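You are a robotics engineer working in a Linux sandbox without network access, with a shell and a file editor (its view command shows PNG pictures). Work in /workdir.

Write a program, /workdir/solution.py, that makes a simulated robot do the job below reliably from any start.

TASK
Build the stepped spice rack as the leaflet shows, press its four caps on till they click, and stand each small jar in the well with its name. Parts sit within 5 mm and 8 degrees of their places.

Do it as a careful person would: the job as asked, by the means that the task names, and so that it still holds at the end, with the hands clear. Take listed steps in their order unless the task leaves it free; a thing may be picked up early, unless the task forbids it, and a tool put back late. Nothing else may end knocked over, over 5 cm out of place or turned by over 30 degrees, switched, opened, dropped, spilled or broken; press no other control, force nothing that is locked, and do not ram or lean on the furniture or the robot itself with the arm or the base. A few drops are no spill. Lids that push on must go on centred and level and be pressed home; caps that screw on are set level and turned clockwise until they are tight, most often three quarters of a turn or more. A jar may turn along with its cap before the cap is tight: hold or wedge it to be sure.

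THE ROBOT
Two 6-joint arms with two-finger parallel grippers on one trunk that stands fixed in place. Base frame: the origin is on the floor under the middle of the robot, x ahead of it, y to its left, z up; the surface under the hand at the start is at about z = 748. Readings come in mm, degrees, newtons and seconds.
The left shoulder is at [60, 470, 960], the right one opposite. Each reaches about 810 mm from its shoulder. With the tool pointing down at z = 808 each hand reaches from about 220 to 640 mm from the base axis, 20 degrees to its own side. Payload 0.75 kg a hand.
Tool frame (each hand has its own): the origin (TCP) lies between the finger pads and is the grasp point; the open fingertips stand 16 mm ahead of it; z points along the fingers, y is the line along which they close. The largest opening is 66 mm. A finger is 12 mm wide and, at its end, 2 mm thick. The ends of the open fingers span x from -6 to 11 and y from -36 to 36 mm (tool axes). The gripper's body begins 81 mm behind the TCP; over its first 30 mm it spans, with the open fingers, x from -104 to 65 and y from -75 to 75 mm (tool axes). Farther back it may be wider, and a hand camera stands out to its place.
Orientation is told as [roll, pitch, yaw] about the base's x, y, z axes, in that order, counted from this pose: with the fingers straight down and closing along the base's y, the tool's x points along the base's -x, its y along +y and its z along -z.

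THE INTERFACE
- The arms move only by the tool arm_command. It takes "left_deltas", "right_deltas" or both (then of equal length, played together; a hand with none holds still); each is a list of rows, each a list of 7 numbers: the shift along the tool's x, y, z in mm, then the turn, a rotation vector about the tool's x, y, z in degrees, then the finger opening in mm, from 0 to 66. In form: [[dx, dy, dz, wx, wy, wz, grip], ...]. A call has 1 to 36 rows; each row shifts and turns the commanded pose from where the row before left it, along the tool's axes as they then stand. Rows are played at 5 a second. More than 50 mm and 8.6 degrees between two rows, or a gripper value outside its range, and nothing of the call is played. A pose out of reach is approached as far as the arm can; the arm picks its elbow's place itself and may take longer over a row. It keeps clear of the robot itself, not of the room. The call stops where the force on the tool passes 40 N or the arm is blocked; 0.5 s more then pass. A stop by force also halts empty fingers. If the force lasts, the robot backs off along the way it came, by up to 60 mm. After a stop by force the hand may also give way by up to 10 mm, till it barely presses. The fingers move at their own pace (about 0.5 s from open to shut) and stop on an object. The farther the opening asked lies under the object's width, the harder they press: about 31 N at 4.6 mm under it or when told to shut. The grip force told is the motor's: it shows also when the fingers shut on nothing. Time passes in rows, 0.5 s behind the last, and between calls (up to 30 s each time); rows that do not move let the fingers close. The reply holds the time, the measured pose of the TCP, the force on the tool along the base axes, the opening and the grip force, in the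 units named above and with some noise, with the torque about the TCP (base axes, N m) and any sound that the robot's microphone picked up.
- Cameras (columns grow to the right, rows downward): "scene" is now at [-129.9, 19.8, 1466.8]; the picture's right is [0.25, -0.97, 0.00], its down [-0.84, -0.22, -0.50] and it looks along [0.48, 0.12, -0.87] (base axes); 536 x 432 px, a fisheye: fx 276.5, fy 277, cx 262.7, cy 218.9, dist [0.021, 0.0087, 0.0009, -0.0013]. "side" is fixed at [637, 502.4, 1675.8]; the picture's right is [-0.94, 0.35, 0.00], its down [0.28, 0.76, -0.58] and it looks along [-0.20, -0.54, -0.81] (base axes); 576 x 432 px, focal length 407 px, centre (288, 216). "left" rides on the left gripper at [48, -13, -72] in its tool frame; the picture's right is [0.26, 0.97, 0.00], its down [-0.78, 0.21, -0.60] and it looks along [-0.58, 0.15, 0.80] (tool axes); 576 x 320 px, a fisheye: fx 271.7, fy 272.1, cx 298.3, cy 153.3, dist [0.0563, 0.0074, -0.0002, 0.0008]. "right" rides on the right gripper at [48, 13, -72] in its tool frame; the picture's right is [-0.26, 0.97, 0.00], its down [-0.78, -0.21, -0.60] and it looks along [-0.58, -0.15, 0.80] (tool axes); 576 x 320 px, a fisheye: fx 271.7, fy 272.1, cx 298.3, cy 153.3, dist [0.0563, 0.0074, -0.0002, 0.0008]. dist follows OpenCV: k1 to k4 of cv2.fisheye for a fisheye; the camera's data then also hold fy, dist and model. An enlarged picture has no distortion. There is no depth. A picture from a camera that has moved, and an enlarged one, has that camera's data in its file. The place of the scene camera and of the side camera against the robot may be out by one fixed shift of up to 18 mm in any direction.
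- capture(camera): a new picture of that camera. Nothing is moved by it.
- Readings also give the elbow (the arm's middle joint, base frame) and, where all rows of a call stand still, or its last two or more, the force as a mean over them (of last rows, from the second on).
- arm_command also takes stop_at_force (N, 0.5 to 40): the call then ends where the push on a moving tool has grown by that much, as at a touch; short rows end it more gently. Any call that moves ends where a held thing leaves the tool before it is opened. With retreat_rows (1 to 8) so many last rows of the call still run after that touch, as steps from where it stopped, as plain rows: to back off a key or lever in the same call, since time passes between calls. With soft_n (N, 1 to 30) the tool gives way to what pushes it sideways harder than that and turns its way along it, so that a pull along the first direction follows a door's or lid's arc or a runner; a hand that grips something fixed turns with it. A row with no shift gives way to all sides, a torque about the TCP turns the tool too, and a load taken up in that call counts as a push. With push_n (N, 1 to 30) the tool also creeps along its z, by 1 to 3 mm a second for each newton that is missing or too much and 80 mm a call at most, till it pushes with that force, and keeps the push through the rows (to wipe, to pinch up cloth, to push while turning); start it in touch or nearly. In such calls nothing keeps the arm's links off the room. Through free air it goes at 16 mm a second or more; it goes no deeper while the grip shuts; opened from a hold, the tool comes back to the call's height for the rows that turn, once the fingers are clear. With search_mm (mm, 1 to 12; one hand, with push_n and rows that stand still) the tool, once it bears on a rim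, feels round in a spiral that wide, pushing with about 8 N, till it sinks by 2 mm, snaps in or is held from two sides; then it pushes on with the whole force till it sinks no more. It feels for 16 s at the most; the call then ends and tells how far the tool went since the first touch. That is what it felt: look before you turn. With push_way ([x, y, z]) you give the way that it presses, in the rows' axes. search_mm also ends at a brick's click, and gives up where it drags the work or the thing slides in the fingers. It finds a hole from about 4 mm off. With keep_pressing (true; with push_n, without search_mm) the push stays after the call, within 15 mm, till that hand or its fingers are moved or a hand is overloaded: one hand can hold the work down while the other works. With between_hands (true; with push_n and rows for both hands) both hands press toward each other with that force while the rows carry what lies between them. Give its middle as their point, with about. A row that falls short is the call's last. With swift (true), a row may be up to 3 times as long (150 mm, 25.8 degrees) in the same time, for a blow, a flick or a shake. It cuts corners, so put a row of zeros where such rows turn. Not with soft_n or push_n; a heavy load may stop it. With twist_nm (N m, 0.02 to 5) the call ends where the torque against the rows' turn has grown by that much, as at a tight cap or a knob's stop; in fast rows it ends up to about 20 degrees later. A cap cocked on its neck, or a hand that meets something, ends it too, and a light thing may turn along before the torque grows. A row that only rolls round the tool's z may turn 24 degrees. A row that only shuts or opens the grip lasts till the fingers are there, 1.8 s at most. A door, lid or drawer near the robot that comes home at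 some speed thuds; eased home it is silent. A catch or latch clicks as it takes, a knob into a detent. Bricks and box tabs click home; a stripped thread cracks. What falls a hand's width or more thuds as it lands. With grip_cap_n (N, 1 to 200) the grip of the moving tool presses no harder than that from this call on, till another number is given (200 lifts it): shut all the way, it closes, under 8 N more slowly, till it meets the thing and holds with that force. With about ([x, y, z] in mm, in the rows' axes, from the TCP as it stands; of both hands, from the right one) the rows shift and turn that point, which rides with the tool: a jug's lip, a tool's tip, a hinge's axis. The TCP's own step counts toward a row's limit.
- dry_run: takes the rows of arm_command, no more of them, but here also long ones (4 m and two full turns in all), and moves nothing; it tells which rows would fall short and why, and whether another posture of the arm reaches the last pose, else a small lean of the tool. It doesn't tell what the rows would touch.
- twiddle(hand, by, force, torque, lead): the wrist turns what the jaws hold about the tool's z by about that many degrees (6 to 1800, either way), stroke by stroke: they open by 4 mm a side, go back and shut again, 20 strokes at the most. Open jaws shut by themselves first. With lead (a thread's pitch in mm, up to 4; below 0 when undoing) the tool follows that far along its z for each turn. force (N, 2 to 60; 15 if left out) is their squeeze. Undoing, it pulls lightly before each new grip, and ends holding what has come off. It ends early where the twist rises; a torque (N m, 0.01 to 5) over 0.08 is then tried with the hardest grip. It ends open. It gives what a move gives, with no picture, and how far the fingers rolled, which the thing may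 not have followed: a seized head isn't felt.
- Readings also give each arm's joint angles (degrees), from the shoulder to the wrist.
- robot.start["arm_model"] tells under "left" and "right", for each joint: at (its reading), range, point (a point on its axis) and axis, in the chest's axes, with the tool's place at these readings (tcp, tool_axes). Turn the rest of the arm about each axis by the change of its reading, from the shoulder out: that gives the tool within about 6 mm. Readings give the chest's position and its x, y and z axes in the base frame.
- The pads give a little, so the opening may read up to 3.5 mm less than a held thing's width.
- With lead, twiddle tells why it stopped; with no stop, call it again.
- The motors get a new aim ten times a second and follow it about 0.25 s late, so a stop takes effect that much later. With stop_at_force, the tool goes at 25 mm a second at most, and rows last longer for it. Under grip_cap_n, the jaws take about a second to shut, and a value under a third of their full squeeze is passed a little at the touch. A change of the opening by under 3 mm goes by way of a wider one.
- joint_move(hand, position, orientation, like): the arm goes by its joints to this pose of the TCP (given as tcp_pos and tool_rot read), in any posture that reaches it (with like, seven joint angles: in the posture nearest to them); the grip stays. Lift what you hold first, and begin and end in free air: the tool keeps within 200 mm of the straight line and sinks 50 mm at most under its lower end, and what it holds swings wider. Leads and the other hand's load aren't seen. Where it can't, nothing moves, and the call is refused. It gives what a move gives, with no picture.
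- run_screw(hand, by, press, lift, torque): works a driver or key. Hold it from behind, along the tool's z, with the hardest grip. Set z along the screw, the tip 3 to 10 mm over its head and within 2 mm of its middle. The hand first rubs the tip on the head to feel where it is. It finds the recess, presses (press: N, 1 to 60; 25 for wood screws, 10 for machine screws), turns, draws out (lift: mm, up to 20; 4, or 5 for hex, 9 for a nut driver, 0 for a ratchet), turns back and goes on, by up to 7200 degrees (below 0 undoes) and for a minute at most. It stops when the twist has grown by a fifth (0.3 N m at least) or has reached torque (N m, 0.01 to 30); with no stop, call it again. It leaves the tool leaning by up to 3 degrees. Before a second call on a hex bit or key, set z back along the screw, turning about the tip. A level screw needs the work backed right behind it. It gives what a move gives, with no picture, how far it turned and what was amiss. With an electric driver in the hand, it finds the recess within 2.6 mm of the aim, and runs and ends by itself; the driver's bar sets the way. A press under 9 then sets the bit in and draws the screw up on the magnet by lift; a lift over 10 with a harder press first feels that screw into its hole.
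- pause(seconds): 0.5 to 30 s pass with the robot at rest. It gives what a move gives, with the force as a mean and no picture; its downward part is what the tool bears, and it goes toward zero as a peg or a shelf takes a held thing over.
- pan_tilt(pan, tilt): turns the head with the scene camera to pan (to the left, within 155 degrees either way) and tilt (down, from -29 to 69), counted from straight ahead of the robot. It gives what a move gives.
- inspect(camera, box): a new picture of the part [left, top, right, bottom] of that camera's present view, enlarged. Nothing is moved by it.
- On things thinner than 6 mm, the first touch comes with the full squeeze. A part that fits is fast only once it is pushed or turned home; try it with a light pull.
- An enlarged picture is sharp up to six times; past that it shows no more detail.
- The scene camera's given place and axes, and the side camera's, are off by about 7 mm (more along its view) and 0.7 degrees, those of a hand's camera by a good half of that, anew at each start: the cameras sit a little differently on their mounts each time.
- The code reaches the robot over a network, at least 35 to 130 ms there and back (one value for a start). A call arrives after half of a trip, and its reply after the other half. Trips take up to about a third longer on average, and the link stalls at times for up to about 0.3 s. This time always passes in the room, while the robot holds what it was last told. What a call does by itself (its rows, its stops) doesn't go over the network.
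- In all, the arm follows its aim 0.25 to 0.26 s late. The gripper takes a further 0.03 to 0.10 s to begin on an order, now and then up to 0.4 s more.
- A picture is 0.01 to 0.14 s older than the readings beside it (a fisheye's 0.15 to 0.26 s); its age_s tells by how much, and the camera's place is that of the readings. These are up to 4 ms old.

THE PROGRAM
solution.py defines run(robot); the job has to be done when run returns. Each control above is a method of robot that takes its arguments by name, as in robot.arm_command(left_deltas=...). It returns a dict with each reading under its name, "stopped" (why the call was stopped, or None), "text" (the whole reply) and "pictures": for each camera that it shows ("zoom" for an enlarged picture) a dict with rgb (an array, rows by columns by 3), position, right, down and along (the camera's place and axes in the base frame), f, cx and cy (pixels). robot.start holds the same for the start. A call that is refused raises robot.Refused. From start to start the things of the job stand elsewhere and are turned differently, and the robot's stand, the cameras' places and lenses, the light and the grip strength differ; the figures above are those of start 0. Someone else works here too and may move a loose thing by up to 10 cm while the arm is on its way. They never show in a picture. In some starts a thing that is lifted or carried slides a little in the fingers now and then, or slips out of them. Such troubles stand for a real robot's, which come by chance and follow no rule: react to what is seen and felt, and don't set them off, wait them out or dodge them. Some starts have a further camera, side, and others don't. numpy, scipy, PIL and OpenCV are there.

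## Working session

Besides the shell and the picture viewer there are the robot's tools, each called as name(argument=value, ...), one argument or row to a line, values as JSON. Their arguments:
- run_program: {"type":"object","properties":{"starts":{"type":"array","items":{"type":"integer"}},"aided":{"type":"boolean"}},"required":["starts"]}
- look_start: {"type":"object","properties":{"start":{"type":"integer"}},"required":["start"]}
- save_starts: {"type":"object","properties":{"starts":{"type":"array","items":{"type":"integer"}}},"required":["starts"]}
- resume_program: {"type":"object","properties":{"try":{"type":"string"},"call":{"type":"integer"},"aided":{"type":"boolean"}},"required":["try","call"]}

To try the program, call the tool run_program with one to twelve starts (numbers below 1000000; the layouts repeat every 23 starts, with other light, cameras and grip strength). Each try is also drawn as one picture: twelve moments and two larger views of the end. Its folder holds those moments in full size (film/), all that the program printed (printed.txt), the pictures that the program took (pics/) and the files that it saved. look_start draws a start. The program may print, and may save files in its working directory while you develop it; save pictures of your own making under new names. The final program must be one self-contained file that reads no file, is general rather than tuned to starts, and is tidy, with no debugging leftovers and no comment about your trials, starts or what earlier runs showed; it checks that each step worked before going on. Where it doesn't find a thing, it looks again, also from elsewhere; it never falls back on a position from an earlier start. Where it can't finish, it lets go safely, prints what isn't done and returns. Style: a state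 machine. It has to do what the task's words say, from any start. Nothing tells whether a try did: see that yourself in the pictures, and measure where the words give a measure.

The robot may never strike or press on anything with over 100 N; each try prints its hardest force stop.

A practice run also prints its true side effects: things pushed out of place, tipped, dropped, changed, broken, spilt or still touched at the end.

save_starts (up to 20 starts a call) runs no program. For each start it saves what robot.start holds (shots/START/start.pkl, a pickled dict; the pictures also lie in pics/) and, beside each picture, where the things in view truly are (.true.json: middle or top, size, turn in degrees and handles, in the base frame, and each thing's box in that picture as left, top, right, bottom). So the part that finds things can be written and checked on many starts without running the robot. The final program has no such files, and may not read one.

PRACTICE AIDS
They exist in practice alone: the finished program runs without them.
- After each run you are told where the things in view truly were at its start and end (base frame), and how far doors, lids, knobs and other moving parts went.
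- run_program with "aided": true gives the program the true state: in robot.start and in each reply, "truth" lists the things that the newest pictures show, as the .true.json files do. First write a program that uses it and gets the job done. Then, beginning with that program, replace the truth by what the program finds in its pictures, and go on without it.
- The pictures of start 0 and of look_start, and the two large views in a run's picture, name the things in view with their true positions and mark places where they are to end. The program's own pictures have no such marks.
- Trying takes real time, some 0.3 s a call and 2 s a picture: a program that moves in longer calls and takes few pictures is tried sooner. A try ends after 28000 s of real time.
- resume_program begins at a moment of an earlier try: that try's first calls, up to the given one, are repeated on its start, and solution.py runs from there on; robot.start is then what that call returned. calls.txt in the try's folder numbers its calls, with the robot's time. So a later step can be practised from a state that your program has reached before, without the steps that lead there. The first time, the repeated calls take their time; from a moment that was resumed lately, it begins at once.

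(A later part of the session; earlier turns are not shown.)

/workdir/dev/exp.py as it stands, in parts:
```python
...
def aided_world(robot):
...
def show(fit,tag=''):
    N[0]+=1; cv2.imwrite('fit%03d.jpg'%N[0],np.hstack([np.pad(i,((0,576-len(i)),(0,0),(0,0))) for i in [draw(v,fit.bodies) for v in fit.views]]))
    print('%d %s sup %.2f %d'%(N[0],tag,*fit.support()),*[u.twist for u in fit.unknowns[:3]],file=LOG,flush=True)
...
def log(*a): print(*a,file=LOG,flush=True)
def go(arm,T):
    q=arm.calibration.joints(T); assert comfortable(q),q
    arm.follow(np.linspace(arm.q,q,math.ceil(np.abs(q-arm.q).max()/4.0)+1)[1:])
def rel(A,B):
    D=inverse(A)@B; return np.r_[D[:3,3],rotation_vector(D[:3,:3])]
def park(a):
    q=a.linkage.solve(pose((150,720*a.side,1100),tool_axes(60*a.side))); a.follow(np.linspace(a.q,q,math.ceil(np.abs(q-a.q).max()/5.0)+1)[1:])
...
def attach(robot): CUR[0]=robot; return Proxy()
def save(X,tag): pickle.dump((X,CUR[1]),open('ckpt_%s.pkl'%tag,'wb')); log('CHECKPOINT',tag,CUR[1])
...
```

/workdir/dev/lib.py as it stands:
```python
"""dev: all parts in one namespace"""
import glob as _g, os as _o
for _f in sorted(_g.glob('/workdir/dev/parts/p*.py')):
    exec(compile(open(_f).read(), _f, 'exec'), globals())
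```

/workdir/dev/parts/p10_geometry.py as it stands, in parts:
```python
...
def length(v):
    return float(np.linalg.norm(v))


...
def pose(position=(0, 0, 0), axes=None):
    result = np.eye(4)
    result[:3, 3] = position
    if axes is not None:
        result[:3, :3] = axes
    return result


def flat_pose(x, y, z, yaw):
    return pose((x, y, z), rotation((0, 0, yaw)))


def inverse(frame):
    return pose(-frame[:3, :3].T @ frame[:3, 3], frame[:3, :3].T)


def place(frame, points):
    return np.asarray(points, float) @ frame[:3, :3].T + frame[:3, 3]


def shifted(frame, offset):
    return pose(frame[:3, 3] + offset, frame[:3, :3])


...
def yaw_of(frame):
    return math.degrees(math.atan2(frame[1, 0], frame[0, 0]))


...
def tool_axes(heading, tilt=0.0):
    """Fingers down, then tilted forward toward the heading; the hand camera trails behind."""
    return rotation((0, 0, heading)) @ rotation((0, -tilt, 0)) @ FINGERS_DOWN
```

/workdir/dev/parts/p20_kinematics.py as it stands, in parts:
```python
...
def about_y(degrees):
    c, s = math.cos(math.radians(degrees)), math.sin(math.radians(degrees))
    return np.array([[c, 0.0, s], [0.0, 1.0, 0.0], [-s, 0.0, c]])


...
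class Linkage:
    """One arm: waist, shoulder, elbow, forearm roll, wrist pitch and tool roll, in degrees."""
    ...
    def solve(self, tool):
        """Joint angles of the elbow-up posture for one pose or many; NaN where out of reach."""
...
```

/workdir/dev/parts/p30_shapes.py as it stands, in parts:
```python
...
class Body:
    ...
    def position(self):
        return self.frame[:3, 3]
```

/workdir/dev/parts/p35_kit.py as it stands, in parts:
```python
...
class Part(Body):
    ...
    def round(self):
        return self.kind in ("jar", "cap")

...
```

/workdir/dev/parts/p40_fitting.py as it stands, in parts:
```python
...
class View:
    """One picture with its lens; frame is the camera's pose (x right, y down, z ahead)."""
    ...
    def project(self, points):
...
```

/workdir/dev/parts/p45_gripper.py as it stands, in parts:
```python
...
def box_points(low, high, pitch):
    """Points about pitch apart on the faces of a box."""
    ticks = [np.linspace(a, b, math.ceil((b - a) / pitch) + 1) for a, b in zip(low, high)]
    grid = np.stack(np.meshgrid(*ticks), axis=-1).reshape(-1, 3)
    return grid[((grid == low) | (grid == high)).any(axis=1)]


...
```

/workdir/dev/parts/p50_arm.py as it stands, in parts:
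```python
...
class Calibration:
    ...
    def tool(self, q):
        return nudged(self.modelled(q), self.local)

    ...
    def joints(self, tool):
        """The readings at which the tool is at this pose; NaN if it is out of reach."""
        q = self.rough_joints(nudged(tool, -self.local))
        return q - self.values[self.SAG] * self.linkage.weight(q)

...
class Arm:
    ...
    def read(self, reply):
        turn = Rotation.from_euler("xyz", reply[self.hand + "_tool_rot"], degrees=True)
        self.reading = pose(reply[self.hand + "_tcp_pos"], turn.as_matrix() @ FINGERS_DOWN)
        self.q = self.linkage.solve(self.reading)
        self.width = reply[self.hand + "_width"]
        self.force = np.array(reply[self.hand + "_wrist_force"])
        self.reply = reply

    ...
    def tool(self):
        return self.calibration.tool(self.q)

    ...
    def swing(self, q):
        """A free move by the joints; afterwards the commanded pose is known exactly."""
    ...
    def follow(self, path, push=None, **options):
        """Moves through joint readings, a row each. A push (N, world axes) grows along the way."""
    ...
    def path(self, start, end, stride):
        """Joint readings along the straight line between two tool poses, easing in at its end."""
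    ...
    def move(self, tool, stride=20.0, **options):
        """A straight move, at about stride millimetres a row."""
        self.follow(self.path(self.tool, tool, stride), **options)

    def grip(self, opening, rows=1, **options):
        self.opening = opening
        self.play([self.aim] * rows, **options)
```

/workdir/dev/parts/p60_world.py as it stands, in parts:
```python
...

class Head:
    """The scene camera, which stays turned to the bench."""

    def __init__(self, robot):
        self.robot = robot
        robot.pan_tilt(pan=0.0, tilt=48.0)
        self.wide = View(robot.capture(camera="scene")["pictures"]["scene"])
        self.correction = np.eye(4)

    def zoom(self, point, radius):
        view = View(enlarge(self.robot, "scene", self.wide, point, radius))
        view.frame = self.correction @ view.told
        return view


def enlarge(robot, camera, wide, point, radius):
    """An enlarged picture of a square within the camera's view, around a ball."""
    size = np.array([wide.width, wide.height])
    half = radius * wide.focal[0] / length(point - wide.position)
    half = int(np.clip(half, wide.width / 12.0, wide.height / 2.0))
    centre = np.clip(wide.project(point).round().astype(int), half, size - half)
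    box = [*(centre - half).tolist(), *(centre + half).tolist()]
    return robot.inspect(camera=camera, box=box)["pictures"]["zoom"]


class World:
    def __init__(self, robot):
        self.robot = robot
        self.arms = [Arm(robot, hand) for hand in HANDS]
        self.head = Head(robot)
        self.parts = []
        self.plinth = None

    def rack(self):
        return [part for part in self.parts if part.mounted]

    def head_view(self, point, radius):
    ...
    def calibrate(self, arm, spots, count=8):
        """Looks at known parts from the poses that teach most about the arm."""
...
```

View /workdir/v/a.png

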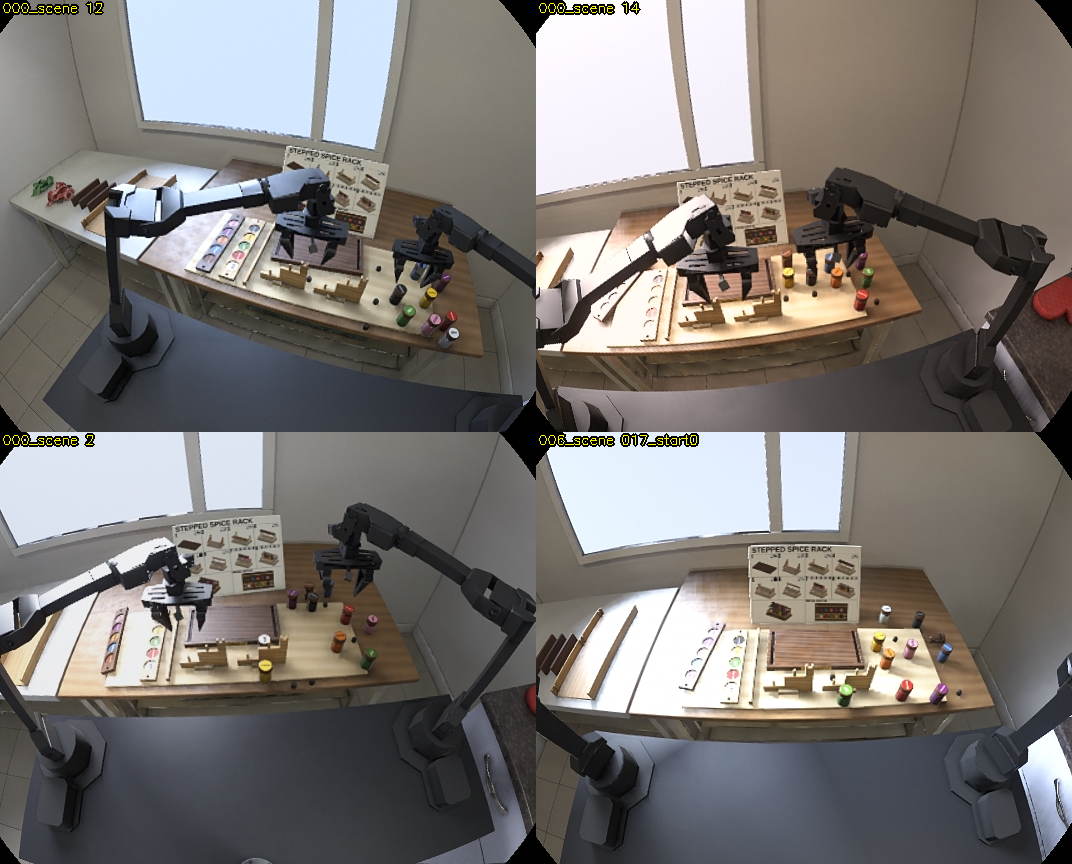

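```bash
cd /workdir; python3 - <<'E'
s=open('dev/parts/p60_world.py').read()
s=s.replace('''        return view


def enlarge(''','''        return view

    def tiles(self, columns=5, rows=2):
        """Enlarged pictures that together cover the bench."""
        pixels = self.wide.project(box_points(*BENCH, 150.0))
        low, high = pixels.min(axis=0), pixels.max(axis=0)
        half = 0.55 * max((high - low) / (columns, rows))
        views = []
        for v in np.linspace(low[1] + half, high[1] - half, rows):
            for u in np.linspace(low[0] + half, high[0] - half, columns):
                views.append(View(enlarge_box(self.robot, "scene", self.wide, (u, v), half)))
                views[-1].frame = self.correction @ views[-1].told
        return views


def enlarge_box(robot, camera, wide, centre, half):
    """An enlarged picture of a square that lies within the camera's view."""
    half = int(np.clip(half, wide.width / 12.0, wide.height / 2.0))
    centre = np.clip(np.round(centre).astype(int), half, np.array([wide.width, wide.height]) - half)
    box = [*(centre - half).tolist(), *(centre + half).tolist()]
    return robot.inspect(camera=camera, box=box)["pictures"]["zoom"]


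def enlarge(''')
a=s.index('    size = np.array([wide.width'); b=s.index('class World')
s=s[:a]+'''    half = radius * wide.focal[0] / length(point - wide.position)
    return enlarge_box(robot, camera, wide, wide.project(point), half)


'''+s[b:]
s=s.replace('class Head:','BENCH = ((230.0, -640.0, 748.0), (820.0, 680.0, 830.0))\n\n\nclass Head:')
open('dev/parts/p60_world.py','w').write(s)
E
cat > solution.py <<'E'
import sys,os; sys.path.insert(0,'/workdir/dev')
from exp import *
START=int(os.getcwd().split('start')[-1])
def survey(robot):
    W=World(robot)
    for a in W.arms: a.swing(a.linkage.solve(pose((150,720*a.side,1100),tool_axes(60*a.side))))
    W.head.wide=View(robot.capture(camera='scene')['pictures']['scene'])
    V=W.head.tiles()
    for v in V+[W.head.wide]: v.tone=None
    pickle.dump((W.head.wide,V,[(a.q,a.linkage) for a in W.arms]),open('tiles.pkl','wb'))
def pick(W,a,S,g,opening,lift=40,slip=.4):
    T=S.frame@g
    go(a,shifted(T,[0,0,110])); a.opening=opening
    a.move(T@pose((0,0,-70))); show(W.look(a,[S],(.5,.5,0),(.3,0,.3)),'pre'); T=S.frame@g
    a.move(T,10); log('at',rel(T,a.tool))
    a.grip(0); log('width',a.width,rel(T,a.tool))
    a.held=S; a.grasp=inverse(S.frame)@a.tool
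    a.move(shifted(a.tool,[0,0,lift]),10); show(W.look(a,head=(a.held.middle,190),slip=slip),'held'); log('grasp',rel(g,a.grasp),a.width)
def side(W,a,S):
    P=W.plinth
    g=pose((21,0,58),tool_axes(0,20 if a.side>0 else 15))
    pick(W,a,S,g,40)
    Gf=lambda: P.frame@pose((0,SIDE_Y*a.side,PLINTH_HEIGHT)); G=Gf()
    e=-1
    C=lambda x,y,z,t: G@pose((e*(75+x),y,z),about_y(e*t))@pose((-75*e,0,0))
    a.move(shifted(a.tool,[0,0,40]))
    a.move(C(-5,0,60,4)@a.grasp)
    def at(*k): return a.calibration.joints(C(*k)@a.grasp)
    def state(): return rel(G@pose((75*e,0,0)),a.tool@inverse(a.grasp)@pose((75*e,0,0)))
    a.move(C(-5,0,15,4)@a.grasp,10)
    show(W.look(a,W.rack(),(.7,.7,0),(0,0,.2),.4,head=(G[:3,3]+(0,-30*a.side,30),140)),'hover'); G=Gf(); log('  seen',state(),'grasp',rel(g,a.grasp))
    a.follow([at(-5,0,z,4) for z in (10,6,3,1,-1,-3,-5,-7,-8)]); log('down',state(),a.force)
    for k in range(4):
        if state()[2]<-6: break
        w=np.r_[np.linspace(0,1,6)[1:],np.linspace(1,0,4)[1:]]*(3+k//2*1.5)*(-1)**k
        a.follow([at(-5,u,-9,4) for u in w],push=[0,0,-1]); log('   sweep',k,state(),a.force)
    y=state()[1]
    a.follow([at(x,y,-10,4) for x in (-4,-2,0,2,4,5)],push=[0,0,0]); log('   drag',state(),a.force)
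    a.follow([at(4,y,z,t) for z,t in ((-11,3),(-11.5,2),(-12,1),(-12.5,0),(-14,0))],push=[0,0,-2]); log('   level',state(),a.force)
    a.follow([a.q],push=np.zeros(3)); a.grip(30); a.held=None
    a.move(shifted(a.tool,[0,0,90])); S.frame=shifted(G,[0,0,-12])
    ax=tool_axes(-55*a.side,10); go(a,pose(S.middle-150*ax[:,2]+40*ax[:,0],ax))
    rack=W.rack(); show(W.look(a,rack+[S],(3,2,0),(0,0,.7)),'rack'); G=Gf()
    show(W.look(a,[S],(3,1,3),(1.5,2.5,.5),head=(G[:3,3]+(0,-30*a.side,30),140)),'after'); log('seen',rel(G,S.frame)); S.mounted=True
    a.move(shifted(a.tool,[-100,0,20])); park(a)
def shelf(W,a,S,peg,off,tilt,trials):
    sides=sorted([p for p in W.parts if p.kind=='side'],key=lambda p:-p.position[1])
    go(a,pose((400,300,1000),tool_axes(-20)))
    if np.cos(np.radians(yaw_of(S.frame)-90))<0: log('flipped')
    g=pose((0,-off,5),tool_axes(90,tilt))@pose((-4.5,0,-FINGERTIP))
    pick(W,a,S,g,66,40,1.5)
    a.move(shifted(a.tool,[0,0,120]))
    def Gf():
        A,B=[place(s.frame,(peg[0],0,peg[1]+PEG_HEIGHT)) for s in sides]
        return flat_pose(*((A+B)/2),math.degrees(math.atan2(*(A-B)[1::-1]))-90)
    G=Gf(); flip=flat_pose(0,0,0,180)
    go(a,shifted(G,[0,0,110])@flip@a.grasp)
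    def at(x,y,z): return a.calibration.joints(G@pose((x,y,z))@flip@a.grasp)
    def state():
        F=inverse(G)@a.tool@inverse(a.grasp)@flip; return np.r_[place(F,(0,145,0))-(0,145,0),place(F,(0,-145,0))+(0,145,0)]
    def look(tag,slip):
        show(W.look(a,W.rack(),(.7,.7,0),(0,0,.2),slip,head=(G[:3,3]+(0,0,10),200)),tag); return Gf()
    for k,(dx,dy) in enumerate(trials):
        a.move(shifted(G,[0,0,40])@flip@a.grasp,15)
        a.move(shifted(G,[0,0,14])@flip@a.grasp,10); G=look('hover',1); log('TRIAL',dx,dy,state(),'grasp',rel(g,a.grasp))
        a.follow([at(dx,dy,z) for z in (10,7,4.5,3,2)]); log('  above',state(),a.force)
        a.follow([at(dx,dy,z) for z in (1,0,-1,-2,-4,-6,-8,-10)]); log('  down',state(),a.force)
        G=look('down',2); s=state(); log('  seen',s,'grasp',rel(g,a.grasp))
        for j in range(4):
            if max(s[2],s[5])<-3: break
            w=np.r_[np.linspace(0,1,6)[1:],np.linspace(1,0,4)[1:]]*(-1)**j; z=min(s[2],s[5],0)/2-8
            a.follow([at(dx+u*3*(j<2),dy+u*7*(j>=2),z) for u in w],push=[0,0,0]); log('   sweep',j,state(),a.force)
            G=look('swept',2); s=state(); log('   seen',s,'grasp',rel(g,a.grasp))
    s=state(); a.follow([at(s[0]/2+s[3]/2,s[1],z) for z in (-14,-18,-22,-25,-27)],push=[0,0,-1]); log('  seat',state(),a.force)
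    a.follow([a.q],push=np.zeros(3)); a.grip(66); a.held=None; S.frame=shifted(G,[0,0,-24])@flip
    a.move(shifted(a.tool,[0,0,90])); show(W.look(a,[S],(1,1,4),(1.5,1,.5),head=(G[:3,3],200)),'after'); log('seen',rel(G@flip,S.frame)); S.mounted=True
def run(robot):
    if START not in (0,3,13): return survey(robot)
    survey(robot)
    robot=attach(robot)
    W=aided_world(robot); L,R=W.arms
    P=W.plinth
    sides=sorted([p for p in W.parts if p.kind=='side'],key=lambda p:-p.position[1])
    for a,S in zip(W.arms,sides):
        go(a,pose((330,250*a.side,1020),tool_axes(-40*a.side)))
        for f in W.calibrate(a,[P.position+(-70,y*a.side,20) for y in (0,130)]+[P.position+(-130,220*a.side,0)]): show(f,'cal')
        side(W,a,S)
    save(W,'sides')
    shelf(W,L,[p for p in W.parts if 'light' in p.name][0],LOW_PEG,30,25,[(0,0),(0,0),(2,0),(0,2.5),(0,0)])
    save(W,'shelf')
E
python3 - <<'E'
import sys; sys.path.insert(0,'/workdir/dev')
from lib import *
L=Linkage((60,470,960),True)
for x,y in ((508,-60),(511,-26),(458,-10)):
  print(L.solve(flat_pose(x,y,800,180)@pose((0,-30,5),tool_axes(90,25))@pose((-4.5,0,-FINGERTIP))))
print(L.solve(flat_pose(490,210,760,90)@pose((0,-30,5),tool_axes(90,25))@pose((-4.5,0,-FINGERTIP))))
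print(L.solve(flat_pose(490,210,760,90)@pose((0,30,5),tool_axes(-90,25))@pose((-4.5,0,-FINGERTIP))))
E
```

```text
[42.64323999         nan         nan         nan         nan         nan]
[ 40.0110018   61.63076984  37.31190759  20.77930444  65.83943232
 -56.021925  ]
[ 42.33379829  47.44173926  65.2204297   23.26396908  52.2776866
 -59.58912982]
[25.40568795         nan         nan         nan         nan         nan]
[ 39.75310786  31.01348627 107.02607704 -36.56490476  26.97831597
  70.47560166]
```

```bash
cd /workdir; sed -i 's/g=pose((0,-off,5),tool_axes(90,tilt))/g=pose((0,off,5),tool_axes(-90,tilt))/; s/flip=flat_pose(0,0,0,180)/flip=np.eye(4)/; s/LOW_PEG,30,25/LOW_PEG,50,25/' solution.py; python3 - <<'E'
import sys; sys.path.insert(0,'/workdir/dev')
from lib import *
L=Linkage((60,470,960),True)
for x,y in ((508,-60),(511,-26),(458,-10)):
  for z in (800,940): print(L.solve(flat_pose(x,y,z,0)@pose((0,50,5),tool_axes(-90,25))@pose((-4.5,0,-FINGERTIP))))
for x,y in ((440,260),(490,210)):print(L.solve(flat_pose(x,y,760,90)@pose((0,50,5),tool_axes(-90,25))@pose((-4.5,0,-FINGERTIP))))
E
```

```text
[ 41.22802108  64.91857223  30.7653133   19.97923218  68.47415433
 -53.56273527]
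[41.22802108         nan         nan         nan         nan         nan]
[ 38.48754305  57.05349247  46.37875294  21.95981651  62.20233854
 -59.38974128]
[ 38.48754305  57.25171421  19.00021861  19.33360366  87.70228585
 -49.54623049]
[ 40.72047469  44.72109857  70.49822322  24.51205791  50.53641342
 -62.63901388]
[ 40.72047469  36.31754728  58.09305623  19.94997948  69.84353706
 -53.60602551]
[ 40.88235676  21.00301826 127.37072589 -53.70150629  20.07249452
  90.09040827]
[ 41.62561034  29.13349515 110.83823055 -39.46238546  26.21206043
  75.2960958 ]
```

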